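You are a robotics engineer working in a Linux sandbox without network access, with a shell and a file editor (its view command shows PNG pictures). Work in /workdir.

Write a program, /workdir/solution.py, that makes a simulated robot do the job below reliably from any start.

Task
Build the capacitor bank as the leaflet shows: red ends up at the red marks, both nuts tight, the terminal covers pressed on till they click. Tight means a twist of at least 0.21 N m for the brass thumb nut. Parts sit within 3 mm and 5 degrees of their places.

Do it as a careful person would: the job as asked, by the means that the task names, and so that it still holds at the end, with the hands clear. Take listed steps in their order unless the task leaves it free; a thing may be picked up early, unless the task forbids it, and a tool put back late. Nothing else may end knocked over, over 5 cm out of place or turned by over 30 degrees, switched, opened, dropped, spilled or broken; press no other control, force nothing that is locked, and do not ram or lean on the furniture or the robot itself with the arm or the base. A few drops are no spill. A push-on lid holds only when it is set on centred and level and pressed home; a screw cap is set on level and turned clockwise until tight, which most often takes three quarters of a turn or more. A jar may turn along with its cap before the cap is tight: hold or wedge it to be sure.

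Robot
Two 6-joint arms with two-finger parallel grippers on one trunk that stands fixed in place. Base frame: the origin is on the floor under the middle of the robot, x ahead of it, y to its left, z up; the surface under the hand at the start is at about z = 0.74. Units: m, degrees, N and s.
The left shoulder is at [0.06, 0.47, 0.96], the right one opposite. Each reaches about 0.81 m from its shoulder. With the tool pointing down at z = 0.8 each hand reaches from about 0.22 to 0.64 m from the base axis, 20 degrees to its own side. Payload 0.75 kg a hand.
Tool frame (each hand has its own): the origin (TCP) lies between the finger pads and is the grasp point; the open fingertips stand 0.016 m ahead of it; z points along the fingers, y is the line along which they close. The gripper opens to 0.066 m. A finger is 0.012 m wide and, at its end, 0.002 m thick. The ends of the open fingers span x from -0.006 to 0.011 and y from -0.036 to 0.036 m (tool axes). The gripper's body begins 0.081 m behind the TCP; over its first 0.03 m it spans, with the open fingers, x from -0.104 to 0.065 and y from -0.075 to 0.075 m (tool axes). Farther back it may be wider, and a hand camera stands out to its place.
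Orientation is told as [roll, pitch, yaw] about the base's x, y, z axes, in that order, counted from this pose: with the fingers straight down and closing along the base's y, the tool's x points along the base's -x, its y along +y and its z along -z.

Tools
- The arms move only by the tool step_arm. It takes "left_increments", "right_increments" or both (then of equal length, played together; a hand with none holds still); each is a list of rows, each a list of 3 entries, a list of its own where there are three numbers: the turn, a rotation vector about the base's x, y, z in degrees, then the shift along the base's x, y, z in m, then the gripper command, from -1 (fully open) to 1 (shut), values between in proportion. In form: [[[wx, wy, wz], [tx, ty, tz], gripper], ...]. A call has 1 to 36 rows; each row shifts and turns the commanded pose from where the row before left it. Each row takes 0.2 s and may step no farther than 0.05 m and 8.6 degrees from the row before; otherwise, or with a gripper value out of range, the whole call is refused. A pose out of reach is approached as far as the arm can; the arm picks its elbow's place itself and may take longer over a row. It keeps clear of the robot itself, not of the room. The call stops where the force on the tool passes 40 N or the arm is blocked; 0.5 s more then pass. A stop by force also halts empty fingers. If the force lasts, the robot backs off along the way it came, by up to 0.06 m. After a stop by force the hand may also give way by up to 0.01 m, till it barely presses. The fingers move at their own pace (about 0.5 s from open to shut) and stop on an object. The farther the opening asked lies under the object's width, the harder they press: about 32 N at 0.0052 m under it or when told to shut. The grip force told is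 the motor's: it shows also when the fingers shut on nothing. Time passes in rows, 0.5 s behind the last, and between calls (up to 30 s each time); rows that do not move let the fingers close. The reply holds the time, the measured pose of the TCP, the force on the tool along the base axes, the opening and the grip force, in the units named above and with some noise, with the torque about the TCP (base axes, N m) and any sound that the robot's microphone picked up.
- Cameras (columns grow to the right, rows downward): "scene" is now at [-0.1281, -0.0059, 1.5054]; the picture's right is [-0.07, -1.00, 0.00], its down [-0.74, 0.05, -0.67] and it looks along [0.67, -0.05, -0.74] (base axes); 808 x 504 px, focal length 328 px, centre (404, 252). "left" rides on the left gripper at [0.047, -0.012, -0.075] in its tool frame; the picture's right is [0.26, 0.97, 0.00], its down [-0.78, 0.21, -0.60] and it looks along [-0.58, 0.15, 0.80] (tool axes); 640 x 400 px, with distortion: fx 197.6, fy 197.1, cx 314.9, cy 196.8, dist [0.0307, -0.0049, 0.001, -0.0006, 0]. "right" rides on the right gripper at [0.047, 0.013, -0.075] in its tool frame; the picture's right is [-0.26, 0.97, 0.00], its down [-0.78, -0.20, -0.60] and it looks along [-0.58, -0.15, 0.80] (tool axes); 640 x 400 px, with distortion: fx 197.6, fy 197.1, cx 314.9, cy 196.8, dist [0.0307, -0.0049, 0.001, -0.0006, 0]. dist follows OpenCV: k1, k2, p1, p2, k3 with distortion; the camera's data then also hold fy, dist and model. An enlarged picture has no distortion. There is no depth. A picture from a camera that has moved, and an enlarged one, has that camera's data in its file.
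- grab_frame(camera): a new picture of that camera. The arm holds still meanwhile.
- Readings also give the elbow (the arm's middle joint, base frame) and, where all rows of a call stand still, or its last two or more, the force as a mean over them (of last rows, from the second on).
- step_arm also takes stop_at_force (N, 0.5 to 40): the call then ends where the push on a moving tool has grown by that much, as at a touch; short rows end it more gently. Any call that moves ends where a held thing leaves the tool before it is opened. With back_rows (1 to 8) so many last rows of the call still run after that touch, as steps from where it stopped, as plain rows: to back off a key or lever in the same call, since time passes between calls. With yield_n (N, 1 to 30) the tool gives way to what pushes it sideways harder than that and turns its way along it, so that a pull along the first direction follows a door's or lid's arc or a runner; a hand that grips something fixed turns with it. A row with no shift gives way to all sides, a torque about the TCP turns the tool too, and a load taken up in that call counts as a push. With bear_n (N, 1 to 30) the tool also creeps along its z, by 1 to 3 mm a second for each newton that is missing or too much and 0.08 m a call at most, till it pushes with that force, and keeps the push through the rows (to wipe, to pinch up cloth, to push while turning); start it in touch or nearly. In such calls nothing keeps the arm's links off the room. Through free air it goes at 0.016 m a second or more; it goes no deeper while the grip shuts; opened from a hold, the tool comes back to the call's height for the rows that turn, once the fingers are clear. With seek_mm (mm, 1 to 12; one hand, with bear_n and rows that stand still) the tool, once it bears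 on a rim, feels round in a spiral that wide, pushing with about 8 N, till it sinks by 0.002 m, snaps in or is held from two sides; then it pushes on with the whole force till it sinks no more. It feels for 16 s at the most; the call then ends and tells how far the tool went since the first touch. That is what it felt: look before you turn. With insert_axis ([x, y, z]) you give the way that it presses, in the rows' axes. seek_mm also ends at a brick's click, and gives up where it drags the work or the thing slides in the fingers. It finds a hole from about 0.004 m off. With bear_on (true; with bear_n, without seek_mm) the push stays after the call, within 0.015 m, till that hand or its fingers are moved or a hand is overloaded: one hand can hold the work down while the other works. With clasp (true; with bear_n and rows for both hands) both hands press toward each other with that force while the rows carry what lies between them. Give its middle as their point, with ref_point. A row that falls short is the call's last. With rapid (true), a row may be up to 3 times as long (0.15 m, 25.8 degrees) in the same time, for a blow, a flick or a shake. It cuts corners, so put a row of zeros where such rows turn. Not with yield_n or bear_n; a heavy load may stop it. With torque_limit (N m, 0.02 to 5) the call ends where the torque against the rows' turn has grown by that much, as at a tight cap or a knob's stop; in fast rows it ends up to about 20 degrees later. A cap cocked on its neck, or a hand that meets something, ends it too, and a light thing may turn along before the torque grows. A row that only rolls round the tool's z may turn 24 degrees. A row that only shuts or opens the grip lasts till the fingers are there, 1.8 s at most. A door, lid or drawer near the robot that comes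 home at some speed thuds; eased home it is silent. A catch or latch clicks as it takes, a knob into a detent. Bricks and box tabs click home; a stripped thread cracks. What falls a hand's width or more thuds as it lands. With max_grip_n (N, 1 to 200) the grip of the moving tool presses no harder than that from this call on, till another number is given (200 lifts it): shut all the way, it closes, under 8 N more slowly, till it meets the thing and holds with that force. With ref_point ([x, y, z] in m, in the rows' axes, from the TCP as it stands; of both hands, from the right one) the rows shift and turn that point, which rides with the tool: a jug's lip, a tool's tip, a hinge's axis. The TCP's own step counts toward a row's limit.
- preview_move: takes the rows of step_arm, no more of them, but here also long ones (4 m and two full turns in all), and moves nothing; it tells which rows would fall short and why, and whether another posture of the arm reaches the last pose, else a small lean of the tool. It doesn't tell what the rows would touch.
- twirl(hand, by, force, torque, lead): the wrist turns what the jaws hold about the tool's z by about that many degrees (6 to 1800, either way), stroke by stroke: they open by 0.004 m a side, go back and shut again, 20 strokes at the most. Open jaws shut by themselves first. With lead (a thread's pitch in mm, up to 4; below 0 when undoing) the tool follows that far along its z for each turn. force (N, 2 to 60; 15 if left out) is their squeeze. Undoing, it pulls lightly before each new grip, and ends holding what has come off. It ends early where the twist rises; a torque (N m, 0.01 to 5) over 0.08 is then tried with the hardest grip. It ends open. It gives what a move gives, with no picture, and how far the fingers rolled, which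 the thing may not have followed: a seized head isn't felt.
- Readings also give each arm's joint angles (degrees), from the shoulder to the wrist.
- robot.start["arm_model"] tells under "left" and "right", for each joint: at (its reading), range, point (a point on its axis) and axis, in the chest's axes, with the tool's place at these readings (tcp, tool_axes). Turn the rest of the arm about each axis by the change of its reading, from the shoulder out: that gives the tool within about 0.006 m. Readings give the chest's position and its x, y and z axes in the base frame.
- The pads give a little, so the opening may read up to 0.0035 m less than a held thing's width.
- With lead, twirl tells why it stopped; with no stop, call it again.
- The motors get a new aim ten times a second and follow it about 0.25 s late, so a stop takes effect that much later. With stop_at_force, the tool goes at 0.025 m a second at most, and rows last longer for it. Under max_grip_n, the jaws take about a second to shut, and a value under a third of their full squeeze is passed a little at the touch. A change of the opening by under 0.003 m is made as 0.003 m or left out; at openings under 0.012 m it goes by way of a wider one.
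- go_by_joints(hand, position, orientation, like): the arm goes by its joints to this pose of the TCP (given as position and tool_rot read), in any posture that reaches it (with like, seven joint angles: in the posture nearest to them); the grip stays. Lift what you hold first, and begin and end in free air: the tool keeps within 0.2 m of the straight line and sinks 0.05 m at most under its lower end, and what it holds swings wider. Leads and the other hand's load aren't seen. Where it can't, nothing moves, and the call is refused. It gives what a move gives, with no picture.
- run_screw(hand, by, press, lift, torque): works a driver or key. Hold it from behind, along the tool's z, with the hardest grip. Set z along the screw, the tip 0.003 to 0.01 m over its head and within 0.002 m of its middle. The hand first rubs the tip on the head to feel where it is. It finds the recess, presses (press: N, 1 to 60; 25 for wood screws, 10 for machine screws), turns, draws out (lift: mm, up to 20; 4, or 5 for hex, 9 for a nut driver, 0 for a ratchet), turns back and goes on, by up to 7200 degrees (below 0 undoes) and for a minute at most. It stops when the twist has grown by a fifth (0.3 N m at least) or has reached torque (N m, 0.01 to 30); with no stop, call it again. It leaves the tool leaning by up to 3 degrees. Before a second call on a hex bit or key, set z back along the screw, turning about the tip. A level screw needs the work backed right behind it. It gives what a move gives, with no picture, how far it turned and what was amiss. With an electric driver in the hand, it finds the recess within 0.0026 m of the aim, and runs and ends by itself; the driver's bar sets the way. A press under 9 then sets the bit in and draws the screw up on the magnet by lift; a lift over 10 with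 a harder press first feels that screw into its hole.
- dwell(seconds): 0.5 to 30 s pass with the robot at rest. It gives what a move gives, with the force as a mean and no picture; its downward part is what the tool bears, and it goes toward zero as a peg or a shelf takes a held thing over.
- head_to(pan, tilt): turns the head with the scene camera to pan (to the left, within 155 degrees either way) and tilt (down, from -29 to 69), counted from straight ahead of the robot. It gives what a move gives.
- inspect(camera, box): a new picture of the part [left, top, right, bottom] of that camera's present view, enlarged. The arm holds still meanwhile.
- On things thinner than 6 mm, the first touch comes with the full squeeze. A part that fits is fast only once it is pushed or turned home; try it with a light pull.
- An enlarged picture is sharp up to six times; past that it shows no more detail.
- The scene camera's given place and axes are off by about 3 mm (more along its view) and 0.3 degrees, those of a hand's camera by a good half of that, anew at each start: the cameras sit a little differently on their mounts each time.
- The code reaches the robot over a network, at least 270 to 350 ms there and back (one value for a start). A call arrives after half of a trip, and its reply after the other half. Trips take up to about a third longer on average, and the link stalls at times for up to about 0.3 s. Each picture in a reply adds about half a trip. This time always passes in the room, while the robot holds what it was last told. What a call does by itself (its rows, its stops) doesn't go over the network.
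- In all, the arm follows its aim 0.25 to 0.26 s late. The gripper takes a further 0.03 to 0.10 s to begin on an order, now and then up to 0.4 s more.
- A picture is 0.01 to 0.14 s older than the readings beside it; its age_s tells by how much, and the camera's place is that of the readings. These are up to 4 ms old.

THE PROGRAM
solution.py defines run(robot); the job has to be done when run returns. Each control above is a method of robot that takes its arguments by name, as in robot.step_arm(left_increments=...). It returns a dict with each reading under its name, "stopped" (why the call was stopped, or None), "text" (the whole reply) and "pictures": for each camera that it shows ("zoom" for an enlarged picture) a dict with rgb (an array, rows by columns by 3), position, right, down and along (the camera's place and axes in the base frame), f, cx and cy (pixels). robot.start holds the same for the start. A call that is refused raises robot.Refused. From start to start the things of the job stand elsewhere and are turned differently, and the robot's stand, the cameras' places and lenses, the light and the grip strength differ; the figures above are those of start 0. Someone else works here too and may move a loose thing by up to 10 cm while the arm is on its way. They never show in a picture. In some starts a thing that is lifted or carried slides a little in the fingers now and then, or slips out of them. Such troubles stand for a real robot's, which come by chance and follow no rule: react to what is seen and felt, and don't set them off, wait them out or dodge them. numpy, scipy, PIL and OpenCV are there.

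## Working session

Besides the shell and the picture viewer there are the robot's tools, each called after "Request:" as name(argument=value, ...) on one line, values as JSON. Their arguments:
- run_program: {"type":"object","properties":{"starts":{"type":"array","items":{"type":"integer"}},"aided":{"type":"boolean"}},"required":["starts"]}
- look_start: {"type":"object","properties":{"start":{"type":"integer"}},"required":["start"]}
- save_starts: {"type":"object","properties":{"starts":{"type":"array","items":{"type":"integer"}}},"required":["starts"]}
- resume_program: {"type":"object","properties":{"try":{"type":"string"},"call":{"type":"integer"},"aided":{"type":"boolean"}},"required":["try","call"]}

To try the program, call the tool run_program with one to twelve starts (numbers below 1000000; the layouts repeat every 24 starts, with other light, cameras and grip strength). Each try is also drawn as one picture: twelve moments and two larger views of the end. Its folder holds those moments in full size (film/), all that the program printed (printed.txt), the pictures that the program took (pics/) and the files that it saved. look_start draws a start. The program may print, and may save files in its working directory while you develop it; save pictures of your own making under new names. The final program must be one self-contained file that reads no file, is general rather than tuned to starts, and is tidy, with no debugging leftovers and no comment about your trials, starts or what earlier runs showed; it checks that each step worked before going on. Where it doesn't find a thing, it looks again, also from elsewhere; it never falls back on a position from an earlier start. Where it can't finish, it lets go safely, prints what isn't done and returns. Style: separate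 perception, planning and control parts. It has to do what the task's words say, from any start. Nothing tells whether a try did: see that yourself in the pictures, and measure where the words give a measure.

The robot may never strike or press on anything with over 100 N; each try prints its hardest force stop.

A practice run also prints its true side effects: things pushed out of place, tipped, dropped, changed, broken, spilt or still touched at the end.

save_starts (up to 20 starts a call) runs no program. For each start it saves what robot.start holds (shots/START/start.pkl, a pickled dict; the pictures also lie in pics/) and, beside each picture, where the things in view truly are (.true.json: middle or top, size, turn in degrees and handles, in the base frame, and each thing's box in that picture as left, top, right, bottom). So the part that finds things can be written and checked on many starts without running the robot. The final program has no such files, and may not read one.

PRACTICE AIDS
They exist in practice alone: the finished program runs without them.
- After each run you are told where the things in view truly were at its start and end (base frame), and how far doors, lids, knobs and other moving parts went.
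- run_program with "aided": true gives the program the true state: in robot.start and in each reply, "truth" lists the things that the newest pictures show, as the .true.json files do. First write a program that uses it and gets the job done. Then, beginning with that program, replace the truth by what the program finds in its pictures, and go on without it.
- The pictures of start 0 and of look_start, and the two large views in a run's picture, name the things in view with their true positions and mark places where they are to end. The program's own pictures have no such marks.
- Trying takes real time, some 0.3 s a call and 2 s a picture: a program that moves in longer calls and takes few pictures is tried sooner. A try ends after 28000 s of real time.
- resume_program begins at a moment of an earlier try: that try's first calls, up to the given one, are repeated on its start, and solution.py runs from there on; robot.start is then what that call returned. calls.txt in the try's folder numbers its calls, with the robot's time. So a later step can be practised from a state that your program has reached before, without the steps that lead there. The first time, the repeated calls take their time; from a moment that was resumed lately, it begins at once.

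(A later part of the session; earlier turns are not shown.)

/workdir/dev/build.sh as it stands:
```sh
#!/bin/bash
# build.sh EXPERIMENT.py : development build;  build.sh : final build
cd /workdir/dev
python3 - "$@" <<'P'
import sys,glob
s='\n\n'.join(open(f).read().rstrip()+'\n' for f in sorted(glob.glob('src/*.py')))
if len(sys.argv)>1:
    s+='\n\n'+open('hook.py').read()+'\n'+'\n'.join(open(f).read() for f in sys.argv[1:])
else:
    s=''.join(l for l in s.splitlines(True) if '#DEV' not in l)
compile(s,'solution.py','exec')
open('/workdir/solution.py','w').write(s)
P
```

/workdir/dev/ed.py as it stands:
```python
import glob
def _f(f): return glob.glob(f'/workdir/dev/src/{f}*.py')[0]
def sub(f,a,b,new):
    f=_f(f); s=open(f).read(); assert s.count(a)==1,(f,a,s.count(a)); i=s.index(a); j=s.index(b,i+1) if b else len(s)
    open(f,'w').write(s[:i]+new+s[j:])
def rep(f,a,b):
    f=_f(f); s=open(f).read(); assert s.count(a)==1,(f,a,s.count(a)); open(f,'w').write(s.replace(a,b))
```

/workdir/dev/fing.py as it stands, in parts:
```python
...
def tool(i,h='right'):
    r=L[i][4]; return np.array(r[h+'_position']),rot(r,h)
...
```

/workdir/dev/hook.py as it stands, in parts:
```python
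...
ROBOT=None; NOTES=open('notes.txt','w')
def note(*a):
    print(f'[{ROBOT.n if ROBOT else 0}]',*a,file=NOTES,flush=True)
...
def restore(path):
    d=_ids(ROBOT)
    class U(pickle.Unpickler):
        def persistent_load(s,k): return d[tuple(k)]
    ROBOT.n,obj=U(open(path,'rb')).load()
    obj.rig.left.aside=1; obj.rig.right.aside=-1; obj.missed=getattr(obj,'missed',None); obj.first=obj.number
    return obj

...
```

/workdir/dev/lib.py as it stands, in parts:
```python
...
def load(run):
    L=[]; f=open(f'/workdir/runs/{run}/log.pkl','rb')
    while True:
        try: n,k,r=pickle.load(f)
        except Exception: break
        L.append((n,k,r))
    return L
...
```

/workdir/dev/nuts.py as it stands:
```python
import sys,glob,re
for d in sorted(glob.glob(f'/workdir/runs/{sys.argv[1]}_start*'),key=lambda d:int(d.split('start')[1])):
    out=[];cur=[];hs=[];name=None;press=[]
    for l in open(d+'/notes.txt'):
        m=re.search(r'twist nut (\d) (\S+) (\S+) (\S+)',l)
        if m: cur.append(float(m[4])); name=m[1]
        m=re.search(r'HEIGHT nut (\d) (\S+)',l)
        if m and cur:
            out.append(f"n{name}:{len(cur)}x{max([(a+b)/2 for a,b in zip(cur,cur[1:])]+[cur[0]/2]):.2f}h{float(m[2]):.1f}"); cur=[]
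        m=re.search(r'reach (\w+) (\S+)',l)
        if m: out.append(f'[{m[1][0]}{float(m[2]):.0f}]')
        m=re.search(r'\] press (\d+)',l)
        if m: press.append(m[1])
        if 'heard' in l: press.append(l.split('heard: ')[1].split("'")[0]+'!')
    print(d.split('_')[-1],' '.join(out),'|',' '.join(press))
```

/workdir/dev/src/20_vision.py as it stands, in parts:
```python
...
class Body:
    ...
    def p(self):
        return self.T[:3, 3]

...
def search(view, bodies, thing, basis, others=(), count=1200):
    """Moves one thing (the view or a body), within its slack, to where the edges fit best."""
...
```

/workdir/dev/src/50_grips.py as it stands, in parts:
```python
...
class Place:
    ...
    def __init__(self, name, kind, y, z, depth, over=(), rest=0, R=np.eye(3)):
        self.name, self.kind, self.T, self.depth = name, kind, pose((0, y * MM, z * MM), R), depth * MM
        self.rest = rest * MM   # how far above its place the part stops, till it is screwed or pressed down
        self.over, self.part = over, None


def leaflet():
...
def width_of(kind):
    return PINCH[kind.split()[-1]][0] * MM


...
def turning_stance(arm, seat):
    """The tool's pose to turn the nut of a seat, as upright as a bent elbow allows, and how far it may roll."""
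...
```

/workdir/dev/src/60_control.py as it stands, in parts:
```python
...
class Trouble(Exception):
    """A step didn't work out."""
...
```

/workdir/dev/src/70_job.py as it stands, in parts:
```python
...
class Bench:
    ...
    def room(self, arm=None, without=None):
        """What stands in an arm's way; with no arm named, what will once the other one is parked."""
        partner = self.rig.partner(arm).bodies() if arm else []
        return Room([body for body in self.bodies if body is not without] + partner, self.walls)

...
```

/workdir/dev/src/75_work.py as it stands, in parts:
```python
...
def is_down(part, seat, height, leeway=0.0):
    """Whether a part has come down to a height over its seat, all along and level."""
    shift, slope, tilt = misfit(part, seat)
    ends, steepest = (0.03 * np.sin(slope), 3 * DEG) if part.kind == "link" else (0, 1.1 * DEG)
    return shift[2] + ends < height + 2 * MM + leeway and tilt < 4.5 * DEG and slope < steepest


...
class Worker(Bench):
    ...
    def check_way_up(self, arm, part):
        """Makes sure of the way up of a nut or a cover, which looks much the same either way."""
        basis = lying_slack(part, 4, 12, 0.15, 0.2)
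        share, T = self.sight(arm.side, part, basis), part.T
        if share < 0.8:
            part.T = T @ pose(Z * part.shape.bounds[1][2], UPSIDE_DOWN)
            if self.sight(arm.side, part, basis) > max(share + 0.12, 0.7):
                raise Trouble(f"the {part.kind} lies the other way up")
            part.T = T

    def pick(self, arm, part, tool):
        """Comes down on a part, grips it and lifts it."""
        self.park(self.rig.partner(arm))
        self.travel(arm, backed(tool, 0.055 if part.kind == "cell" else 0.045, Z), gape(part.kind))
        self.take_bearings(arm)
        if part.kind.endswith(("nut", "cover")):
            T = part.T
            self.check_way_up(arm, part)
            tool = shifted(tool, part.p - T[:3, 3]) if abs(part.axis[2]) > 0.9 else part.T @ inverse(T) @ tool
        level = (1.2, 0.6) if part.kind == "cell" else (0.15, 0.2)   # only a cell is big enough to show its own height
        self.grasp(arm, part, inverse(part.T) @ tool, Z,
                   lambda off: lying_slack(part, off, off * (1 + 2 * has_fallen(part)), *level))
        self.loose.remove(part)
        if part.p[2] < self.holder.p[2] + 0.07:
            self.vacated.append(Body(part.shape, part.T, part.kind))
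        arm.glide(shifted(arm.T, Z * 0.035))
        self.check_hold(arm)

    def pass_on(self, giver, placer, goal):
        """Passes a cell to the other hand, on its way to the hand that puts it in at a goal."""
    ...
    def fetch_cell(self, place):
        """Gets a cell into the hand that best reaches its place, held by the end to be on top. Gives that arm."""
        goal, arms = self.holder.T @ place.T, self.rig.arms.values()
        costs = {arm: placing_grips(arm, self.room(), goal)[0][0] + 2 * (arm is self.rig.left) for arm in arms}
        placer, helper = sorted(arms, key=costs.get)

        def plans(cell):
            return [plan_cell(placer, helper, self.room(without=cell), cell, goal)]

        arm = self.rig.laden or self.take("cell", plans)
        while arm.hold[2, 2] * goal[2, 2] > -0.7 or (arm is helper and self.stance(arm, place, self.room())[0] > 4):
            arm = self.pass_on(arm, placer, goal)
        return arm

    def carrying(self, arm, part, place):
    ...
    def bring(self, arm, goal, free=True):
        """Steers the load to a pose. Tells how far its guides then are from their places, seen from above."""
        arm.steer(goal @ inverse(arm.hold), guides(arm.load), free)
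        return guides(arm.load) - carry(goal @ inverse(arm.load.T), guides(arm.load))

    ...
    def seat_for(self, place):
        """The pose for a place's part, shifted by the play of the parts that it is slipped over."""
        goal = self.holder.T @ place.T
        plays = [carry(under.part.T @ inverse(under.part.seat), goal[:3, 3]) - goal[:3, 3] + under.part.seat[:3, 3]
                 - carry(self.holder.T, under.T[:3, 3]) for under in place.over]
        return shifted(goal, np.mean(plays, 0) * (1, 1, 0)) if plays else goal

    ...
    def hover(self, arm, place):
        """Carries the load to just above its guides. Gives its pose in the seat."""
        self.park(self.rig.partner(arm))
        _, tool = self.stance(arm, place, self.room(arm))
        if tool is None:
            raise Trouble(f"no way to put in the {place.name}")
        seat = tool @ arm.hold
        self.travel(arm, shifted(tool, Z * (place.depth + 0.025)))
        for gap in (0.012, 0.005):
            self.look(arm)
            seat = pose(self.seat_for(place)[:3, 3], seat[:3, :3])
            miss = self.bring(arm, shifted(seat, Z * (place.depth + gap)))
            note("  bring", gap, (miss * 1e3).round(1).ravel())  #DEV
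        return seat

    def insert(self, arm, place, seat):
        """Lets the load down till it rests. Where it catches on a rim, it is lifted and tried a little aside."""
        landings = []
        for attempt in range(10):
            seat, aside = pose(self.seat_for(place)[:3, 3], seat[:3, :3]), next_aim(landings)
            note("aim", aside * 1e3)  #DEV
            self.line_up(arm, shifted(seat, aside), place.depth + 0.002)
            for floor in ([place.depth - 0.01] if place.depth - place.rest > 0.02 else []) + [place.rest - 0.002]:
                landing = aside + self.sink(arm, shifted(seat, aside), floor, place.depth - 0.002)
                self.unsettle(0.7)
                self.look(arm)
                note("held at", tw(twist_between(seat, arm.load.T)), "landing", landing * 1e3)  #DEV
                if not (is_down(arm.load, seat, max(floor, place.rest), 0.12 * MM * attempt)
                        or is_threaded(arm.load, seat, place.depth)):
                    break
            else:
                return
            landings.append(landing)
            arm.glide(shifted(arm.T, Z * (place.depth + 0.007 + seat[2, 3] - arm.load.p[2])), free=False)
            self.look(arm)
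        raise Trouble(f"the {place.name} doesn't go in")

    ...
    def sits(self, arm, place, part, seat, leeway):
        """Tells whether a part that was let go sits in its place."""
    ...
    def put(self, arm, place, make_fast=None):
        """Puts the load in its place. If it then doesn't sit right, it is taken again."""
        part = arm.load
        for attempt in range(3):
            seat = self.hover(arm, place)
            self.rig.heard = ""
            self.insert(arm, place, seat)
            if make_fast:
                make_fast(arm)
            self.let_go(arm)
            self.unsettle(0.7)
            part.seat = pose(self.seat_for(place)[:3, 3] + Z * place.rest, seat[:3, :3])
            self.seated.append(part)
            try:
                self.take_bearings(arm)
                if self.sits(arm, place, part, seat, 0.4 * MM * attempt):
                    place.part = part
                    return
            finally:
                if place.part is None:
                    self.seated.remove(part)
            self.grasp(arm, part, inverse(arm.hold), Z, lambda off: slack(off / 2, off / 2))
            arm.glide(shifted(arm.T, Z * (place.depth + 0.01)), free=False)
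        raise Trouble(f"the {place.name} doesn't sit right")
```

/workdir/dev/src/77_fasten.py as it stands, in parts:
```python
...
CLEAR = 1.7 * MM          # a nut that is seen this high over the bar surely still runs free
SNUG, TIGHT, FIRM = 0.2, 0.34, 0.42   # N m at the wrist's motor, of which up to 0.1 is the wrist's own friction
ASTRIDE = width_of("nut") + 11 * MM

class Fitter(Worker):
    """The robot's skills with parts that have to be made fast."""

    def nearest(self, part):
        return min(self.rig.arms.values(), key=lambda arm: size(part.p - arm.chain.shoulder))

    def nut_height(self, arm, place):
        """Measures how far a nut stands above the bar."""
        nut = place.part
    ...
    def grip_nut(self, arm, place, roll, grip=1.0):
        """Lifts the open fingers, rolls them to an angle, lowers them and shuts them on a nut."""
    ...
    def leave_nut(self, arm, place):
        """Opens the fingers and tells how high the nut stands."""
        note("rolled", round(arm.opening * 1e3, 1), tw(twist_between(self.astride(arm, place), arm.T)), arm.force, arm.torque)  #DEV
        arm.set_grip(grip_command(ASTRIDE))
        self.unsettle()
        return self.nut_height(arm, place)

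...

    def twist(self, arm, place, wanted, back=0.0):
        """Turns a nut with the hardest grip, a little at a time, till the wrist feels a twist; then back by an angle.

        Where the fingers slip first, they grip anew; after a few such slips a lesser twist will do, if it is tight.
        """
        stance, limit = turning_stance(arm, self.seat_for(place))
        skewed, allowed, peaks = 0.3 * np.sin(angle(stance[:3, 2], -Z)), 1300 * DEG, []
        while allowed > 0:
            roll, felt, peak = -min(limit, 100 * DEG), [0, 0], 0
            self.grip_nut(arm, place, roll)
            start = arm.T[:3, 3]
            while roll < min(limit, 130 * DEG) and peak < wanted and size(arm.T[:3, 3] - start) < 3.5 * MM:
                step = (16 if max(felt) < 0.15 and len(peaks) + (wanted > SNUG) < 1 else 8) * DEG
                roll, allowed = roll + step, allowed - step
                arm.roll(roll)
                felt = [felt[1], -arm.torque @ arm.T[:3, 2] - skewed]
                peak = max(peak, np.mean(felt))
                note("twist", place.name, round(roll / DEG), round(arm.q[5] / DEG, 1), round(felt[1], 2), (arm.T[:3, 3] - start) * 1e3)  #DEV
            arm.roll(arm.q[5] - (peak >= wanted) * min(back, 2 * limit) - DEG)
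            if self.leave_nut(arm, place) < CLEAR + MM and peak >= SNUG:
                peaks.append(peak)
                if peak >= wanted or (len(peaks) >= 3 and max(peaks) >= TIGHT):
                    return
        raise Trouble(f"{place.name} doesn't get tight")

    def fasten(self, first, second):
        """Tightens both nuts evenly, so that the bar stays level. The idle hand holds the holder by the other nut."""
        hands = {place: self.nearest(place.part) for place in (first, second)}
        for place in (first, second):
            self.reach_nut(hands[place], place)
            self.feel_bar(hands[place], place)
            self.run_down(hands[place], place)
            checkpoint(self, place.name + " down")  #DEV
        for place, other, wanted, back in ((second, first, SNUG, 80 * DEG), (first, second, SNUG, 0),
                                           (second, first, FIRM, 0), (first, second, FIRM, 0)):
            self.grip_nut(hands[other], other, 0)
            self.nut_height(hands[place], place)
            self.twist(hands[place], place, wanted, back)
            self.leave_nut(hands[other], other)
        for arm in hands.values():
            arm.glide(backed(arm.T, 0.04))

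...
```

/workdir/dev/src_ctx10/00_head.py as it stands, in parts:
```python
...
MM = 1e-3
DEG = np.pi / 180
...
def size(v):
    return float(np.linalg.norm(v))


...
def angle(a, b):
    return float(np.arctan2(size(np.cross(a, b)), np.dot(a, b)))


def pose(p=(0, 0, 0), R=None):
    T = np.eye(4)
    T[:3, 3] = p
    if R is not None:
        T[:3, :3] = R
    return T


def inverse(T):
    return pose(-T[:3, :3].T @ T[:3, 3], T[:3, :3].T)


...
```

```bash
cd /workdir/dev; awk '/===== nut 2 t/{f=1} /===== tighten/{f=0} f' ../runs/040_start39/notes.txt | grep "=====\|take\|aim\|held at\|TROUBLE\|seated\|grasp\|travel\|sight.*\(0\.[0-6]\)[0-9] [0-9]* \[" | cut -c1-150 | head -70; echo; ./ln 040_start44 1588 1660 130 | grep -v still
```

```text
[744] ===== nut 2 t=1237 real=1787
[744] take 4.491374920892769 right [ 0.36 -0.32  0.74]
[745] travel right 3 [ 0.8 -1.   0.6  0.1 -0.2  0.1] q [   7.2    16.2   135.77   58.43   37.   -133.17]
[747] sight right nut 0.02 129 [-0.7 -1.9 -0.   0.  -0.  -0. ] sd [ 0.3  0.3  0.1  0.2  0.2 12. ]
[748] sight right nut 0.02 166 [-7.7 -1.1  0.  -0.   0.  -0. ] sd [ 0.1  0.3  0.1  0.2  0.2 12. ]
[749] sight right nut 0.01 126 [-1.1  1.5  0.  -0.  -0.   0. ] sd [0.5 0.3 0.1 0.2 0.2 4. ]
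[749] TROUBLE the nut isn't where it was
[749] ===== trouble t=1252 real=1808
[754] travel right 1 [ 0.7 -1.1  2.3 -0.3 -0.5 -0.1] q [-36.34 -28.84 113.09  -4.63  92.74 -36.39]
[756] travel left 1 [-0.5 -0.6 -0.2 -0.3  0.4  0.3] q [  6.23 -33.54 116.8    2.59  98.41   5.71]
[764] take 3.9200436629732622 right [ 0.31 -0.31  0.74]
[765] travel right 1 [-0.2 -0.3  1.  -0.1 -0.2 -0. ] q [  24.44   11.91  132.64   17.94   39.17 -121.37]
[774] grasp nut 26.599999999999998 [-3.3  0.2  4.2] [-0.4  1.  -0.3 -0.3  0.1  0.4]
[777] travel right 2 [ 0.6 -0.3 -2.2 -0.3  0.   0.1] q [ 52.33  43.46  55.36   2.96  65.7  -25.57]
[783] aim [0. 0. 0.]
[789] held at [0.5 0.5 2.8 0.3 0.6 0.1] landing [0. 0. 0.]
[792] aim [0. 0. 0.]
[798] held at [0.9 1.4 2.6 0.2 1.2 0.3] landing [0. 0. 0.]
[801] aim [-0.5 -1.   0. ]
[808] held at [-0.4  0.2  2.8  0.4  1.   0.3] landing [-0.5 -1.   0. ]
[811] aim [0.75 1.   0.  ]
[817] held at [1.2 2.5 2.8 0.1 1.3 0.3] landing [0.75 1.   0.  ]
[820] aim [-1.25  0.75  0.  ]
[826] held at [-0.4  2.7  2.1 -0.2 -0.1 -0. ] landing [-1.25  0.75  0.  ]
[832] seated at [-2.03  3.02  2.05] 0.1
[839] grasp nut 26.5 [-1.3 -2.  -0.2] [1.  1.1 0.2 0.2 0.2 0.2]
[841] travel right 1 [-0.7  1.7  1.5  0.3 -0.3 -0. ] q [ 52.48  42.95  56.28   3.73  63.76 -25.66]
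[847] aim [0. 0. 0.]
[853] held at [ 0.2  1.2  3.1 -0.4 -0.1  0.1] landing [0. 0. 0.]
[856] aim [0. 0. 0.]
[863] held at [ 1.4  1.9  3.3 -0.3  0.3  0. ] landing [0. 0. 0.]
[866] aim [-0.5 -1.   0. ]
[872] held at [ 0.   0.2  3.5  0.  -0.   0.1] landing [-0.5 -1.   0. ]
[875] aim [0.75 1.   0.  ]
[885] held at [1.4 1.9 3.4 0.3 0.3 0.3] landing [0.75 1.   0.  ]
[888] aim [-1.25  0.75  0.  ]
[895] held at [-0.6  1.9  3.5  0.4  1.1  0.5] landing [-1.25  0.75  0.  ]
[898] aim [ 1.5  -0.75  0.  ]
[908] held at [ 1.3  0.   3.3 -0.4  0.3  0. ] landing [ 1.5  -0.75  0.  ]
[911] aim [-1.75 -1.    0.  ]
[921] held at [-0.7 -0.   3.6  0.7  0.7  0. ] landing [-1.75 -1.    0.  ]
[924] aim [-0.25  2.    0.  ]
[932] held at [0.3 3.5 3.4 0.3 0.5 0.1] landing [-0.25  2.    0.  ]
[935] aim [ 0.5 -2.   0. ]
[943] held at [ 1.4 -0.3  2.7 -0.1 -0.2 -0.1] landing [ 0.5 -2.   0. ]
[949] seated at [1.85 0.53 2.05] 0.3
[949] take 1.7912677063159965 left [0.43 0.01 0.85]
[950] travel right 1 [ 0.1  0.1 -0.8 -0.   0.1 -0. ] q [-35.48 -28.71 113.61  -4.63  92.79 -35.64]
[951] travel left 1 [ 0.1 -0.4  2.  -0.2 -0.3 -0.3] q [-52.29  42.6   52.98   0.47  70.7    8.31]
[963] grasp nut 26.8 [-7.   8.2  2. ] [-0.  -0.7 -0.2  0.9  0.3  0.2]
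[966] travel left 2 [-0.8  0.4 -0.4  0.1  0.1  0.1] q [-49.37  27.5   80.13  12.24  62.55 -40.96]
[972] aim [0. 0. 0.]
[985] held at [-0.2  0.   8.   0.2  0.2  0. ] landing [ 0.45 -1.21  0.  ]
[991] seated at [-0.51 -0.12  8.42] 0.2

[1589] tracked 2.5 [0.93 229.63] [-0.1 -0.1 0 0 0 0] [468.46 -79.46 754.02]
[1590] bearings right 0.87 303 [0.3 0.3 0.3 -0.1 0 0]
[1591] sight right red cover 0.89 111 [-0.7 -0.8 0.7 -0.1 0.2 -0.2]
[1591] seated at [-1.71 -1.13 0.56] 0.2
[1591] ===== black cover t=2340 real=4844
[1591] take 0.0517149961565421 right [0.34 -0.39 0.74]
[1592] travel right 3 [-0.2 -0.5 1.2 -0.1 -0.1 -0.3] q [14.73 12.26 129.19 0.1 44.66 -3.12]
[1593] bearings right 0.00 0 [0 0 0 0 0 0]
[1593] NO BEARINGS
[1594] sight right black cover 0.69 111 [-0.3 -0.9 0 -0.1 0 -5.3]
[1595] sight right black cover 0.84 106 [-0.8 0 0 0 0.2 1.8]
[1595] TROUBLE the black cover lies the other way up
[1595] ===== trouble t=2348 real=4853
[1600] travel right 1 [0.8 -1 1.8 -0.4 -0.4 0] q [-36.17 -25.52 111.48 1.15 94.85 -35.29]
[1602] travel left 1 [0.7 -0.7 1.6 0.1 0.1 0] q [8.8 -33.31 116.18 -0.26 96.88 12.27]
[1610] tracked 4 [0.9 208.68] [0.1 0 0 0 0 0] [468.52 -79.46 754.02]
[1610] take 70.4665067307406 right [0.34 -0.39 0.76]
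[1611] travel right 1 [-0.4 0.3 -2 -0.3 0 0.1] q [-8.27 28.42 118.92 37.06 69.04 -152.08]
[1612] bearings right 0.87 102 [-0.3 -0.8 -1.4 -0.4 -0.1 -0.3]
[1613] sight right black cover 0.45 132 [2.1 -6.4 0 0 -0.1 2.7]
[1614] sight right black cover 0.93 111 [1.1 -2.4 0.2 0.2 -0.1 -2.6]
[1614] TROUBLE the black cover lies the other way up
[1614] ===== trouble t=2377 real=4878
[1619] travel right 1 [-1.1 0.6 1.5 0 -0.2 -0.1] q [-36.3 -25.83 111.53 1.52 95.62 -35.46]
[1621] travel left 1 [0.5 -0.2 0.1 0 0.3 0.1] q [9.02 -33.22 116.41 -0.32 96.78 12.39]
[1629] tracked 4 [0.9 208.65] [0 0 0 0 0 0] [468.52 -79.46 754.02]
[1629] take 0.051764257730608776 right [0.34 -0.39 0.74]
[1630] travel right 1 [-1.2 -1.7 -0.6 0 0.1 -0.2] q [14.98 12.17 129.44 -0.44 44.76 -11.43]
[1631] bearings right 0.94 42 [0.8 0.7 -0.3 0.2 0 0.1]
[1632] sight right black cover 0.84 113 [0.3 -1.3 0.2 -0.2 -0.1 -3.3]
[1633] sight right black cover 0.87 115 [0 0 0.1 -0.1 -0.1 -1.6]
[1634] down 0.018 [-0.6 -0.4 -0.1 -0.4 0.3 0.2]
[1635] sight right black cover 0.91 112 [-0.2 0.3 0 0 0 0]
[1636] down 0.007 [0.4 1.1 0.9 -0.1 0.2 -0.2]
[1637] down 0.002 [-0.8 -0.2 -0.5 -0.5 0.5 -0.3]
[1638] down 0 [-0.5 0 -0.2 -0.5 0.4 -0.2]
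[1639] grasp black cover 17.9 [-0.8 -1.5 6.4] [-0.3 0.5 -0.4 -0.3 0.4 0.4]
[1641] sight right black cover 0.75 70 [0.3 0.1 0.2 -0.1 0.1 0]
[1642] travel right 3 [0.6 -1 -1.5 0 0 0.2] q [31.72 32.56 69.78 0.83 84.56 -0.66]
[1643] bearings right 0.84 628 [0 0.8 0.8 -0.1 0.3 -0.1]
[1644] sight right black cover 0.73 70 [-0.1 0 0.2 0.2 0 0]
[1645] bring 0.012 [-0.7 -0.5 -1.7]
[1646] bearings right 0.85 597 [0.1 0 -0.2 0 0 0]
[1647] sight right black cover 0.73 70 [0.1 0 -0.2 -0.2 0.3 0]
[1648] bring 0.005 [-1 -0.1 1.3]
[1648] aim [0 0 0]
[1649] line 0.018000000000000002 [-1 -0.7 -0.2] [0.1 0.3 -0.1]
[1650] line 0.018000000000000002 [0.5 0.7 -0.5] [0.5 -0.2 0.3]
[1651] line 0.018000000000000002 [1.1 -0.1 -0.8] [0.2 -0.3 -0.2]
[1652] line 0.018000000000000002 [0.3 0 -0.7] [0.3 -0.1 0.2]
[1653] sink 3.0 [0 0] [0 1.1 16 0.5 0 -0.1]
[1654] sink 3.0 [0 0] [-0.9 -0.2 11.3 -0.1 0.5 -0.1]
[1655] sink 3.0 [0 0] [-0.8 -0.1 8.5 -0.2 0.7 -0.1]
[1656] sink 3.0 [0 0] [0.1 0.1 6 -0.2 0.6 -0.1]
[1657] sink 3.0 [0 0] [-0.2 -0.6 3.3 -0.5 0.8 -0.2]
[1658] sink 3.0 [0 0] [-0.3 0 1.2 -0.4 0.8 -0.2]
[1659] sink 3.0 [0 0] [-0.1 -0.1 1.2 -0.5 0.8 0]
[1660] tracked 1.7 [0.93 242.76] [0 -0.1 0 0 0 0] [468.54 -79.56 754.02]
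```

```bash
cd /workdir/dev; cat > /tmp/e.py <<'P'
from ed import *
rep('50','''        self.over, self.part = over, None
''','''        self.over, self.part = over, None
        self.twists = []   # of a nut: the most that the wrist felt in each stroke, once the nut was down
''')
sub('77','SNUG, TIGHT, FIRM','class Fitter','''SNUG, FIRM = 0.2, 0.42    # N m at the wrist's motor, of which up to 0.1 is the wrist's own friction
ASTRIDE = width_of("nut") + 11 * MM


def is_tightened(place, wanted):
    """Whether a nut has taken a twist. Where the fingers keep slipping, a lesser one will do, as long as it is tight."""
    return max(place.twists, default=0) >= min(wanted, np.interp(len(place.twists), (3, 6, 12), (FIRM, 0.35, 0.32)))


''')
sub('77','    def twist(','    def fasten(','''    def stroke(self, arm, place, wanted):
        """Turns a nut with the hardest grip, a little at a time, till the wrist feels a twist or the fingers slip.

        Hard twists are made with the fingers closing across the arm's plane, where it yields and both pads bear alike.
        Tells the greatest twist felt.
        """
        stance, limit = turning_stance(arm, self.seat_for(place))
        roll, end = np.clip(np.array((-35, 35) if wanted > SNUG else (-100, 130)) * DEG, -limit, limit)
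        skewed, felt, peak = 0.3 * np.sin(angle(stance[:3, 2], -Z)), [0, 0], 0
        self.grip_nut(arm, place, roll)
        start = arm.T[:3, 3]
        while roll < end and peak < wanted and size(arm.T[:3, 3] - start) < 2.5 * MM:
            roll += (8 if wanted > SNUG or max(felt) > 0.15 else 16) * DEG
            arm.roll(roll)
            felt = [felt[1], -arm.torque @ arm.T[:3, 2] - skewed]
            peak = max(peak, np.mean(felt))
            note("twist", place.name, round(roll / DEG), round(arm.q[5] / DEG, 1), round(felt[1], 2), (arm.T[:3, 3] - start) * 1e3)  #DEV
        return peak

    def twist(self, arm, place, wanted, back):
        """Tightens a nut to a twist, stroke by stroke, and then turns it back by an angle."""
        limit = turning_stance(arm, self.seat_for(place))[1]
        for _ in range(20):
            peak = self.stroke(arm, place, wanted)
            arm.roll(arm.q[5] - (peak >= wanted) * min(back, 2 * limit) - DEG)
            if self.leave_nut(arm, place) < CLEAR + MM and peak >= SNUG:
                place.twists.append(peak)
            if is_tightened(place, wanted):
                return
        raise Trouble(f"{place.name} doesn't get tight")

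''')
rep('77','''            self.grip_nut(hands[other], other, 0)
            self.nut_height(hands[place], place)
            self.twist(hands[place], place, wanted, back)
            self.leave_nut(hands[other], other)
''','''            if not is_tightened(place, wanted):
                self.grip_nut(hands[other], other, 0)
                self.nut_height(hands[place], place)
                self.twist(hands[place], place, wanted, back)
                self.leave_nut(hands[other], other)
''')
# links and shelves
rep('75','(0.03 * np.sin(slope), 3 * DEG)','(0.039 * np.sin(slope), 3 * DEG)')
rep('75','''        landings = []
        for attempt in range(10):
''','''        landings = []
        leeway = MM if place.kind == "link" else place.leeway   # the cradles may stop the fingers with a link just in
        for attempt in range(10):
''')
rep('75','max(floor, place.rest), 0.12 * MM * attempt)','max(floor, place.rest), leeway + 0.1 * MM * attempt)')
rep('75','self.sits(arm, place, part, seat, 0.4 * MM * attempt)','self.sits(arm, place, part, seat, place.leeway + 0.4 * MM * attempt)')
rep('50','''        self.over, self.part = over, None
''','''        self.leeway = 0.0 if depth else 3 * MM   # a place without guides need not be met exactly
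        self.over, self.part = over, None
''')
# way up only for parts that were lost
sub('75','''        if part.kind.endswith(("nut", "cover")):
            T = part.T''','''            T = part.T''','''        on_table = part.p[2] < self.holder.p[2] + 0.07
        taken, placed = (sum(body.kind == part.kind for body in bodies) for bodies in (self.vacated, self.seated))
        if part.kind.endswith(("nut", "cover")) and on_table and taken > placed:
''')
rep('75','''        if part.p[2] < self.holder.p[2] + 0.07:
            self.vacated''','''        if on_table:
            self.vacated''')
rep('75','Makes sure of the way up of a nut or a cover, which looks much the same either way.','Makes sure of the way up of a nut or a cover that may have fallen: it looks much the same either way.')
# slid in the fingers
rep('75','''        while arm.hold[2, 2] * goal[2, 2] > -0.7 or (arm is helper and self.stance(arm, place, self.room())[0] > 4):
            arm = self.pass_on(arm, placer, goal)
        return arm
''','''        for passes in range(7):
            bearable = 4 if arm is helper else 12 + 10 * passes
            if arm.hold[2, 2] * goal[2, 2] < -0.7 and self.stance(arm, place, self.room())[0] < bearable:
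                return arm
            arm = self.pass_on(arm, placer, goal)
        raise Trouble("the cell can't be held as it has to be")
''')
rep('75','''            seat = pose(self.seat_for(place)[:3, 3], seat[:3, :3])
            miss = self.bring(''','''            seat = pose(self.seat_for(place)[:3, 3], seat[:3, :3])
            if angle(tool[:3, 2], (seat @ inverse(arm.hold))[:3, 2]) > 8 * DEG:
                raise Trouble(f"the {place.kind} has turned in the fingers")
            miss = self.bring(''')
P
PYTHONPATH=. python3 /tmp/e.py; sed -n '/def pick/,/def pass_on/p' src/75_work.py; grep -n "=====" ../runs/040_start40/notes.txt | sed -n 17,23p
python3 - <<'P'
s=open('/workdir/dev/hook.py').read()
s=s.replace("obj.first=obj.number","obj.first=obj.number\n    for p in obj.places: p.twists=getattr(p,'twists',[]); p.leeway=0.0")
open('/workdir/dev/hook.py','w').write(s)
P
```

```text
    def pick(self, arm, part, tool):
        """Comes down on a part, grips it and lifts it."""
        self.park(self.rig.partner(arm))
        self.travel(arm, backed(tool, 0.055 if part.kind == "cell" else 0.045, Z), gape(part.kind))
        self.take_bearings(arm)
        on_table = part.p[2] < self.holder.p[2] + 0.07
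        taken, placed = (sum(body.kind == part.kind for body in bodies) for bodies in (self.vacated, self.seated))
        if part.kind.endswith(("nut", "cover")) and on_table and taken > placed:
            T = part.T
            self.check_way_up(arm, part)
            tool = shifted(tool, part.p - T[:3, 3]) if abs(part.axis[2]) > 0.9 else part.T @ inverse(T) @ tool
        level = (1.2, 0.6) if part.kind == "cell" else (0.15, 0.2)   # only a cell is big enough to show its own height
        self.grasp(arm, part, inverse(part.T) @ tool, Z,
                   lambda off: lying_slack(part, off, off * (1 + 2 * has_fallen(part)), *level))
        self.loose.remove(part)
        if on_table:
            self.vacated.append(Body(part.shape, part.T, part.kind))
        arm.glide(shifted(arm.T, Z * 0.035))
        self.check_hold(arm)

    def pass_on(self, giver, placer, goal):
789:[768] ===== nut 1 t=1236 real=1687
825:[802] ===== nut 2 t=1284 real=1773
874:[849] ===== tightening the nuts t=1351 real=1947
944:[928] ===== nut 1 down t=1474 real=2297
1024:[1021] ===== nut 2 down t=1628 real=2703
1557:[1639] ===== trouble t=2370 real=6615
1585:[1674] ===== nut 1 down t=2419 real=6720
```

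```bash
cd /workdir/dev; cat > exp20.py <<'P'
def job(robot):
    B=restore('/workdir/runs/040_start40/state_1021.pkl')
    nuts=[p for p in B.places if p.kind=='nut']
    keep=Fitter.reach_nut,Fitter.feel_bar,Fitter.run_down
    Fitter.reach_nut=Fitter.feel_bar=Fitter.run_down=lambda *a:None
    B.fasten(*nuts)
    note('twists',[p.twists for p in nuts])
    note('===== END',f't={ROBOT.t:.0f} real={time.time()-ROBOT.t0:.0f}')
P
./build.sh exp20.py
```

```text
(no output)
```

Request:
resume_program(try="040_start40", call=1021)

```text
start 40: the program ran to its end; ended at 2131 s after 411 calls; force stops 0; side effects: bank nut2 is still touched; picture: runs/041_start40/film.png
truly, at the start (base frame, m): capacitor cell middle [0.319, 0.189, 0.763], turned 129.0 degrees; capacitor cell middle [0.477, 0.234, 0.792], turned 73.0 degrees; capacitor cell middle [0.341, 0.048, 0.763], turned 173.0 degrees; capacitor cell middle [0.4, 0.159, 0.792], turned 101.0 degrees; capacitor cell middle [0.712, 0.158, 0.763], turned -176.0 degrees; capacitor cell middle [0.553, 0.232, 0.792], turned 129.0 degrees; link bar middle [0.369, -0.069, 0.756], turned -8.0 degrees; link bar middle [0.361, -0.12, 0.756], turned -11.0 degrees; link bar middle [0.353, -0.171, 0.756], turned -9.0 degrees; link bar middle [0.345, -0.223, 0.756], turned -7.0 degrees; link bar middle [0.337, -0.274, 0.756], turned -10.0 degrees; cell spacer middle [0.568, -0.145, 0.759], turned -90.0 degrees; clamp bar middle [0.645, -0.145, 0.761], turned -90.0 degrees; red terminal middle [0.577, -0.382, 0.756], turned 73.0 degrees; white terminal middle [0.484, -0.448, 0.756], turned -52.0 degrees; red terminal cover middle [0.303, -0.402, 0.751], turned -50.0 degrees
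truly, at the end (base frame, m): capacitor cell middle [0.467, -0.154, 0.799], turned 161.0 degrees; capacitor cell middle [0.468, -0.102, 0.799], turned 48.0 degrees; capacitor cell middle [0.468, -0.049, 0.799], turned 149.0 degrees; capacitor cell middle [0.468, 0.002, 0.799], turned 12.0 degrees; capacitor cell middle [0.468, -0.258, 0.799], turned -145.0 degrees; capacitor cell middle [0.469, -0.207, 0.799], turned 26.0 degrees; cell spacer middle [0.468, -0.128, 0.821], turned -90.0 degrees; clamp bar middle [0.467, -0.129, 0.849], turned -90.0 degrees; red terminal middle [0.469, 0.001, 0.855], turned 76.0 degrees; white terminal middle [0.468, -0.258, 0.855], turned -27.0 degrees; red terminal cover middle [0.303, -0.402, 0.751], turned -50.0 degrees; brass thumb nut middle [0.468, 0.055, 0.86], turned 15.0 degrees; black terminal cover middle [0.365, -0.358, 0.751], turned 176.0 degrees; brass thumb nut middle [0.467, -0.313, 0.86], turned -128.0 degrees; cell board middle [0.475, 0.196, 0.746], turned -91.0 degrees; bank base middle [0.468, -0.129, 0.806], turned -90.0 degrees
```

```bash
cd /workdir/dev; python3 nuts.py 041 | fold -w 200; tail -3 ../runs/041_start40/notes.txt | cut -c1-400; grep "twist\|rolled" ../runs/041_start40/notes.txt | sed -n 55,125p | cut -c1-130
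```

```text
start40 n2:8x0.07h0.9 n2:15x0.16h0.2 n2:2x0.21h0.2 n1:15x0.14h1.2 n1:15x0.24h0.6 n2:4x0.32h0.1 n2:4x0.32h-0.1 n2:4x0.28h0.0 n2:5x0.31h0.1 n2:4x0.24h-0.0 n2:5x0.23h0.1 n2:5x0.29h0.2 n2:4x0.21h0.2 n2:5x
0.30h0.2 n2:5x0.30h0.2 n2:5x0.29h0.3 n2:5x0.29h0.2 n2:5x0.27h0.2 n2:6x0.32h0.3 n2:5x0.29h0.2 n2:5x0.24h0.2 n2:5x0.25h0.3 n2:2x0.15h-0.0 n2:5x0.21h0.1 n2:2x0.10h0.1 | 
    raise Trouble(f"{place.name} doesn't get tight")
<run_path>.Trouble: nut 2 doesn't get tight

[1140] twist nut 1 36 35.4 0.12 [-0.2   0.11 -0.09]
[1141] twist nut 1 44 43.2 0.17 [-0.2   0.21 -0.08]
[1142] twist nut 1 52 51.0 0.2 [-0.1   0.12 -0.08]
[1143] twist nut 1 60 59.1 0.18 [-0.1   0.11 -0.09]
[1144] twist nut 1 68 67.1 0.18 [-0.1   0.11 -0.09]
[1145] twist nut 1 76 74.8 0.31 [-0.    0.01 -0.19]
[1146] rolled 26.4 [ 0.3  0.2 -0.2 -0.4  0.8  0. ] [-2.6  0.9  0.4] [-0.07 -0.2  -0.16]
[1150] rolled 26.4 [-0.4  0.5 -0.1  0.1  0.3  0.1] [ 0.9 -1.7  0.4] [ 0.03 -0.08  0.05]
[1165] twist nut 2 -27 -28.1 0.28 [-0.5  -0.11  0.62]
[1166] twist nut 2 -19 -20.1 0.33 [-1.1   0.38  0.44]
[1167] twist nut 2 -11 -12.2 0.31 [-1.41  0.88  0.35]
[1168] twist nut 2 -3 -3.9 0.24 [-2.02  2.07  0.07]
[1169] rolled 26.2 [-1.7  2.5  1.5  0.4  0.7  0.1] [ 7.4 -6.7  6.2] [ 0.4   0.48 -0.13]
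[1176] twist nut 2 -27 -27.7 0.19 [ 0.1  0.1 -0.1]
[1177] twist nut 2 -19 -20.0 0.29 [0.  0.1 0. ]
[1178] twist nut 2 -11 -12.3 0.35 [-0.91  0.7  -0.18]
[1179] twist nut 2 -3 -4.3 0.23 [-1.72  1.99 -0.16]
[1180] rolled 26.4 [-1.9  2.5  1.2  0.2  0.4  0.1] [ 8.2 -7.4  4.5] [ 0.39  0.51 -0.12]
[1191] twist nut 2 -27 -27.7 0.13 [-0.6   0.5  -0.09]
[1192] twist nut 2 -19 -20.3 0.26 [-0.1  0.3  0. ]
[1193] twist nut 2 -11 -12.3 0.29 [-0.71  0.9  -0.09]
[1194] twist nut 2 -3 -4.1 0.17 [-1.02  2.4  -0.48]
[1195] rolled 26.2 [-2.7  3.1  1.3  0.2  0.  -0. ] [-8.5  9.   0.3] [-0.15 -0.39 -0.09]
[1206] twist nut 2 -27 -27.5 0.07 [-0.4   0.29  0.51]
[1207] twist nut 2 -19 -20.2 0.29 [-0.4   0.19  0.61]
[1208] twist nut 2 -11 -12.2 0.33 [-1.21  0.79  0.42]
[1209] twist nut 2 -3 -3.8 0.18 [-1.82  1.69  0.24]
[1210] twist nut 2 5 3.9 0.32 [-2.63  3.17  0.17]
[1211] rolled 26.0 [-2.6  3.2  0.8  0.3  0.1 -0. ] [-5.   7.4 -0.4] [ 0.09  0.31 -0.11]
[1220] twist nut 2 -27 -27.8 0.15 [ 0.51  0.01 -0.21]
[1221] twist nut 2 -19 -19.7 0.14 [-0.8   0.71 -0.09]
[1222] twist nut 2 -11 -12.3 0.31 [-1.21  1.09 -0.07]
[1223] twist nut 2 -3 -3.7 0.17 [-1.82  2.48 -0.15]
[1224] rolled 25.7 [-3.   2.8 -1.9 -0.1 -0.1 -0. ] [-2.5  1.2 -0.5] [-0.17 -0.04 -0.14]
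[1235] twist nut 2 -27 -27.7 0.13 [ 0.5  -0.1  -0.11]
[1236] twist nut 2 -19 -19.5 0.11 [ 0.4 -0.  -0. ]
[1237] twist nut 2 -11 -12.6 0.29 [ 0.2   0.1  -0.11]
[1238] twist nut 2 -3 -3.6 0.15 [-0.91  1.19 -0.57]
[1239] twist nut 2 5 4.1 0.31 [-1.52  2.89 -0.66]
[1240] rolled 26.2 [-2.3  3.3  0.5 -0.  -0.1  0. ] [-6.8  8.9  0.1] [-0.1   0.13 -0.16]
[1247] twist nut 2 -27 -27.2 -0.06 [-0.    0.2   0.09]
[1248] twist nut 2 -19 -19.5 0.04 [-0.2   0.3   0.01]
[1249] twist nut 2 -11 -12.3 0.3 [-1.01  1.09  0.32]
[1250] twist nut 2 -3 -4.5 0.29 [-1.11  1.49  0.22]
[1251] twist nut 2 5 3.9 0.25 [-1.42  2.97 -0.05]
[1252] rolled 26.2 [-2.2  3.2  0.6 -0.  -0.3 -0. ] [-4.8  6.4  1.2] [ 0.11  0.3  -0.15]
[1261] twist nut 2 -27 -27.2 0.1 [-0.91  0.69 -0.07]
[1262] twist nut 2 -19 -19.7 0.17 [-1.01  0.89 -0.08]
[1263] twist nut 2 -11 -12.3 0.24 [-1.01  1.09 -0.07]
[1264] twist nut 2 -3 -3.7 0.11 [-1.62  2.58 -0.25]
[1265] rolled 25.5 [-3.1  3.1 -1.9  0.3  0.2 -0. ] [ 1.6 -1.3  1.9] [ 0.03  0.12 -0.15]
[1282] twist nut 2 -27 -27.5 0.02 [-0.1  0.2  0.1]
[1283] twist nut 2 -19 -19.7 0.14 [-0.41  0.69  0.21]
[1284] twist nut 2 -11 -12.1 0.31 [-0.3   0.69  0.31]
[1285] twist nut 2 -3 -4.4 0.28 [-0.71  1.29  0.12]
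[1286] twist nut 2 5 4.0 0.23 [-1.52  3.07  0.05]
[1287] rolled 26.2 [-2.2  3.2  0.1  0.6  0.  -0.1] [ 14.5 -15.6   7.8] [ 0.58  0.4  -0.06]
[1294] twist nut 2 -27 -27.8 0.12 [ 0.6  -0.2   0.09]
[1295] twist nut 2 -19 -19.7 0.11 [0.4 0.1 0.2]
[1296] twist nut 2 -11 -12.2 0.28 [0.1  0.19 0.1 ]
[1297] twist nut 2 -3 -4.1 0.31 [-0.41  0.99  0.21]
[1298] twist nut 2 5 4.2 0.17 [-1.02  2.68  0.03]
[1299] rolled 26.2 [-2.1  3.3  1.2  0.6 -0.1 -0.2] [ 1.  -1.3  2.3] [-0.2   0.03 -0.13]
[1308] twist nut 2 -27 -27.4 0.11 [-0.   0.1  0. ]
[1309] twist nut 2 -19 -20.1 0.19 [ 0.91 -0.09  0.37]
[1310] twist nut 2 -11 -12.2 0.21 [-0.2   0.1   0.21]
[1311] twist nut 2 -3 -4.2 0.29 [-1.01  1.09 -0.07]
[1312] twist nut 2 5 3.8 0.3 [-1.42  2.78 -0.25]
[1313] rolled 26.2 [-1.6  2.9 -1.7  0.7 -0.2 -0.2] [ 1.2 -1.5  1.5] [-0.24 -0.06 -0.11]
[1320] twist nut 2 -27 -27.9 0.16 [ 0.2  0.1 -0. ]
[1321] twist nut 2 -19 -19.6 0.13 [ 1.21 -0.2  -0.22]
```

```bash
cd /workdir/dev; cat > /tmp/tw2.py <<'P'
import pickle,glob,re,sys,numpy as np
from scipy.spatial.transform import Rotation as Ro
np.set_printoptions(precision=2,suppress=True,linewidth=200)
for d in sorted(glob.glob('/workdir/runs/040_*')):
    f=open(d+'/log.pkl','rb'); L=[]
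    while True:
        try: n,k,r=pickle.load(f); r.pop('pictures',None); L.append((n,k,r))
        except Exception: break
    N=open(d+'/notes.txt').read()
    a=int(re.search(r'\[(\d+)\] ===== tightening',N)[1]); b=int(re.search(r'\[(\d+)\] ===== nut 2 down',N)[1]); c=int(re.search(r'\[(\d+)\] ===== red cover',N)[1])
    out=d[-7:]
    for side in('right','left'):
        G={}
        for i in range(a,c):
            n,k,r=L[i]
            if n!='step_arm' or side+'_increments' not in k: continue
            rows=k[side+'_increments']; w=np.sum([x[0] for x in rows],0); sh=np.abs([x[1] for x in rows]).sum()
            z=Ro.from_euler('xyz',r[side+'_tool_rot'],degrees=True).apply([0,0,-1])
            if sh>1e-6 or abs(w@z)<5: continue
            t=-np.array(r[side+'_ft_torque'])@z
            key=('shut' if rows[0][2]>0 else 'open')+('+' if w@z>0 else '-')+('big' if abs(w@z)>20 else 'small')
            if key=='shut+small' or key=='shut-big': continue
            G.setdefault(key,[]).append(t)
        out+=f'\n   {side}: '+' '.join(f'{k} {np.mean(v):.3f}+-{np.std(v):.2f}({len(v)})' for k,v in sorted(G.items()))
    print(out)
P
python3 /tmp/tw2.py
```

```text
start28
   right: open-big -0.042+-0.05(12) open-small 0.013+-0.00(1) shut+big 0.017+-0.03(6)
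   left: open+big 0.030+-0.01(2) open-big -0.037+-0.02(10) shut+big 0.067+-0.02(6)
start32
   right: open-big -0.040+-0.03(10) open-small -0.061+-0.00(1) shut+big 0.108+-0.05(6)
   left: open+big 0.051+-0.00(1) open-big -0.031+-0.03(11) shut+big 0.076+-0.02(6)
start36
   right: open-big -0.056+-0.04(11) shut+big 0.068+-0.03(6)
   left: open+big 0.068+-0.00(1) open-big -0.028+-0.03(9) open-small -0.033+-0.00(1) shut+big 0.061+-0.03(7)
start38
   right: open-big -0.011+-0.03(11) shut+big 0.028+-0.03(6)
   left: open+big 0.049+-0.00(2) open-big -0.040+-0.02(10) shut+big 0.080+-0.02(6)
start39
   right: open+big 0.064+-0.00(1) open-big -0.030+-0.05(10) shut+big 0.123+-0.04(6)
   left: open+big 0.041+-0.02(2) open-big -0.028+-0.03(10) shut+big 0.071+-0.01(6)
start40
   right: open+big 0.002+-0.00(1) open-big -0.024+-0.05(19) shut+big 0.063+-0.04(6)
   left: open+big 0.014+-0.01(2) open-big -0.028+-0.03(69) open-small -0.038+-0.02(3) shut+big 0.061+-0.02(7)
start44
   right: open-big -0.025+-0.03(11) shut+big 0.057+-0.04(6)
   left: open+big 0.056+-0.01(2) open-big -0.037+-0.02(11) shut+big 0.062+-0.01(6)
start47
   right: open-big -0.027+-0.04(11) shut+big 0.052+-0.04(6)
   left: open+big 0.016+-0.01(2) open-big -0.021+-0.03(10) shut+big 0.042+-0.04(6)
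```

```bash
cd /workdir/dev; cat > /tmp/e.py <<'P'
from ed import *
rep('77','''SNUG, FIRM = 0.2, 0.42    # N m at the wrist's motor, of which up to 0.1 is the wrist's own friction''','''SNUG, FIRM = 0.2, 0.42    # N m at the wrist's motor, of which about 0.04 is the wrist's own friction''')
rep('77','''    """Whether a nut has taken a twist. Where the fingers keep slipping, a lesser one will do, as long as it is tight."""
    return max(place.twists, default=0) >= min(wanted, np.interp(len(place.twists), (3, 6, 12), (FIRM, 0.35, 0.32)))
''','''    """Whether a nut has taken a twist. Where the fingers keep slipping, a lesser one will do, if it still is tight."""
    enough = np.interp(len(place.twists), (3, 5, 8, 14), (FIRM, 0.35, 0.30, 0.27))
    return max(place.twists, default=0) >= min(wanted, enough)
''')
rep('77','''        Hard twists are made with the fingers closing across the arm's plane, where it yields and both pads bear alike.
        Tells the greatest twist felt.
''','''        Hard twists are made with the fingers closing across the arm's plane, where they hold best.
        Tells the greatest twist felt.
''')
rep('77','(-35, 35) if','(-35, 50) if')
P
PYTHONPATH=. python3 /tmp/e.py; ./build.sh; awk 'length>120' ../solution.py; ./build.sh full.py; sed -n '/def feel(/,/def feel_floor/p' src/75_work.py >/dev/null; for r in 36 38 32 47 28; do grep -c . ../runs/040_start$r/notes.txt; done; python3 - <<'P'
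import re,glob
for d in sorted(glob.glob('/workdir/runs/040_*')):
    N=open(d+'/notes.txt').read()
    m=re.findall(r'===== (.*) t=(\d+) real=(\d+)',N)
    m=[(a,int(b),int(c)) for a,b,c in m]
    print(d[-7:],' '.join(f'{a[:9]}:{y[2]-c}' for (a,b,c),y in zip(m,m[1:]) if y[2]-c>150))
P
```

```text
1237
1193
1281
1336
1481
start28 finding t:166 cell 2:455 trouble:216 cell 6:160 nut 2:175 tightenin:336 nut 1 dow:372 nut 2 dow:1509
start32 spacer:162 tightenin:350 nut 1 dow:370 nut 2 dow:1426 red cover:229
start36 finding t:166 cell 4:151 nut 1:158 nut 2:197 tightenin:337 nut 1 dow:399 nut 2 dow:991
start38 finding t:158 spacer:156 tightenin:333 nut 1 dow:364 nut 2 dow:1282 red cover:155
start39 finding t:163 top link :155 trouble:1093 tightenin:336 nut 1 dow:342 nut 2 dow:1251 red cover:160
start40 finding t:161 bottom li:155 nut 2:174 tightenin:350 nut 1 dow:406 nut 2 dow:3912 nut 2 dow:168 nut 2 dow:3071 red cover:153
start44 bottom li:213 trouble:198 trouble:172 nut 2:328 tightenin:328 nut 1 dow:341 nut 2 dow:1509
start47 finding t:177 cell 5:152 cell 6:206 trouble:262 tightenin:365 nut 1 dow:350 nut 2 dow:1378 red cover:177
```

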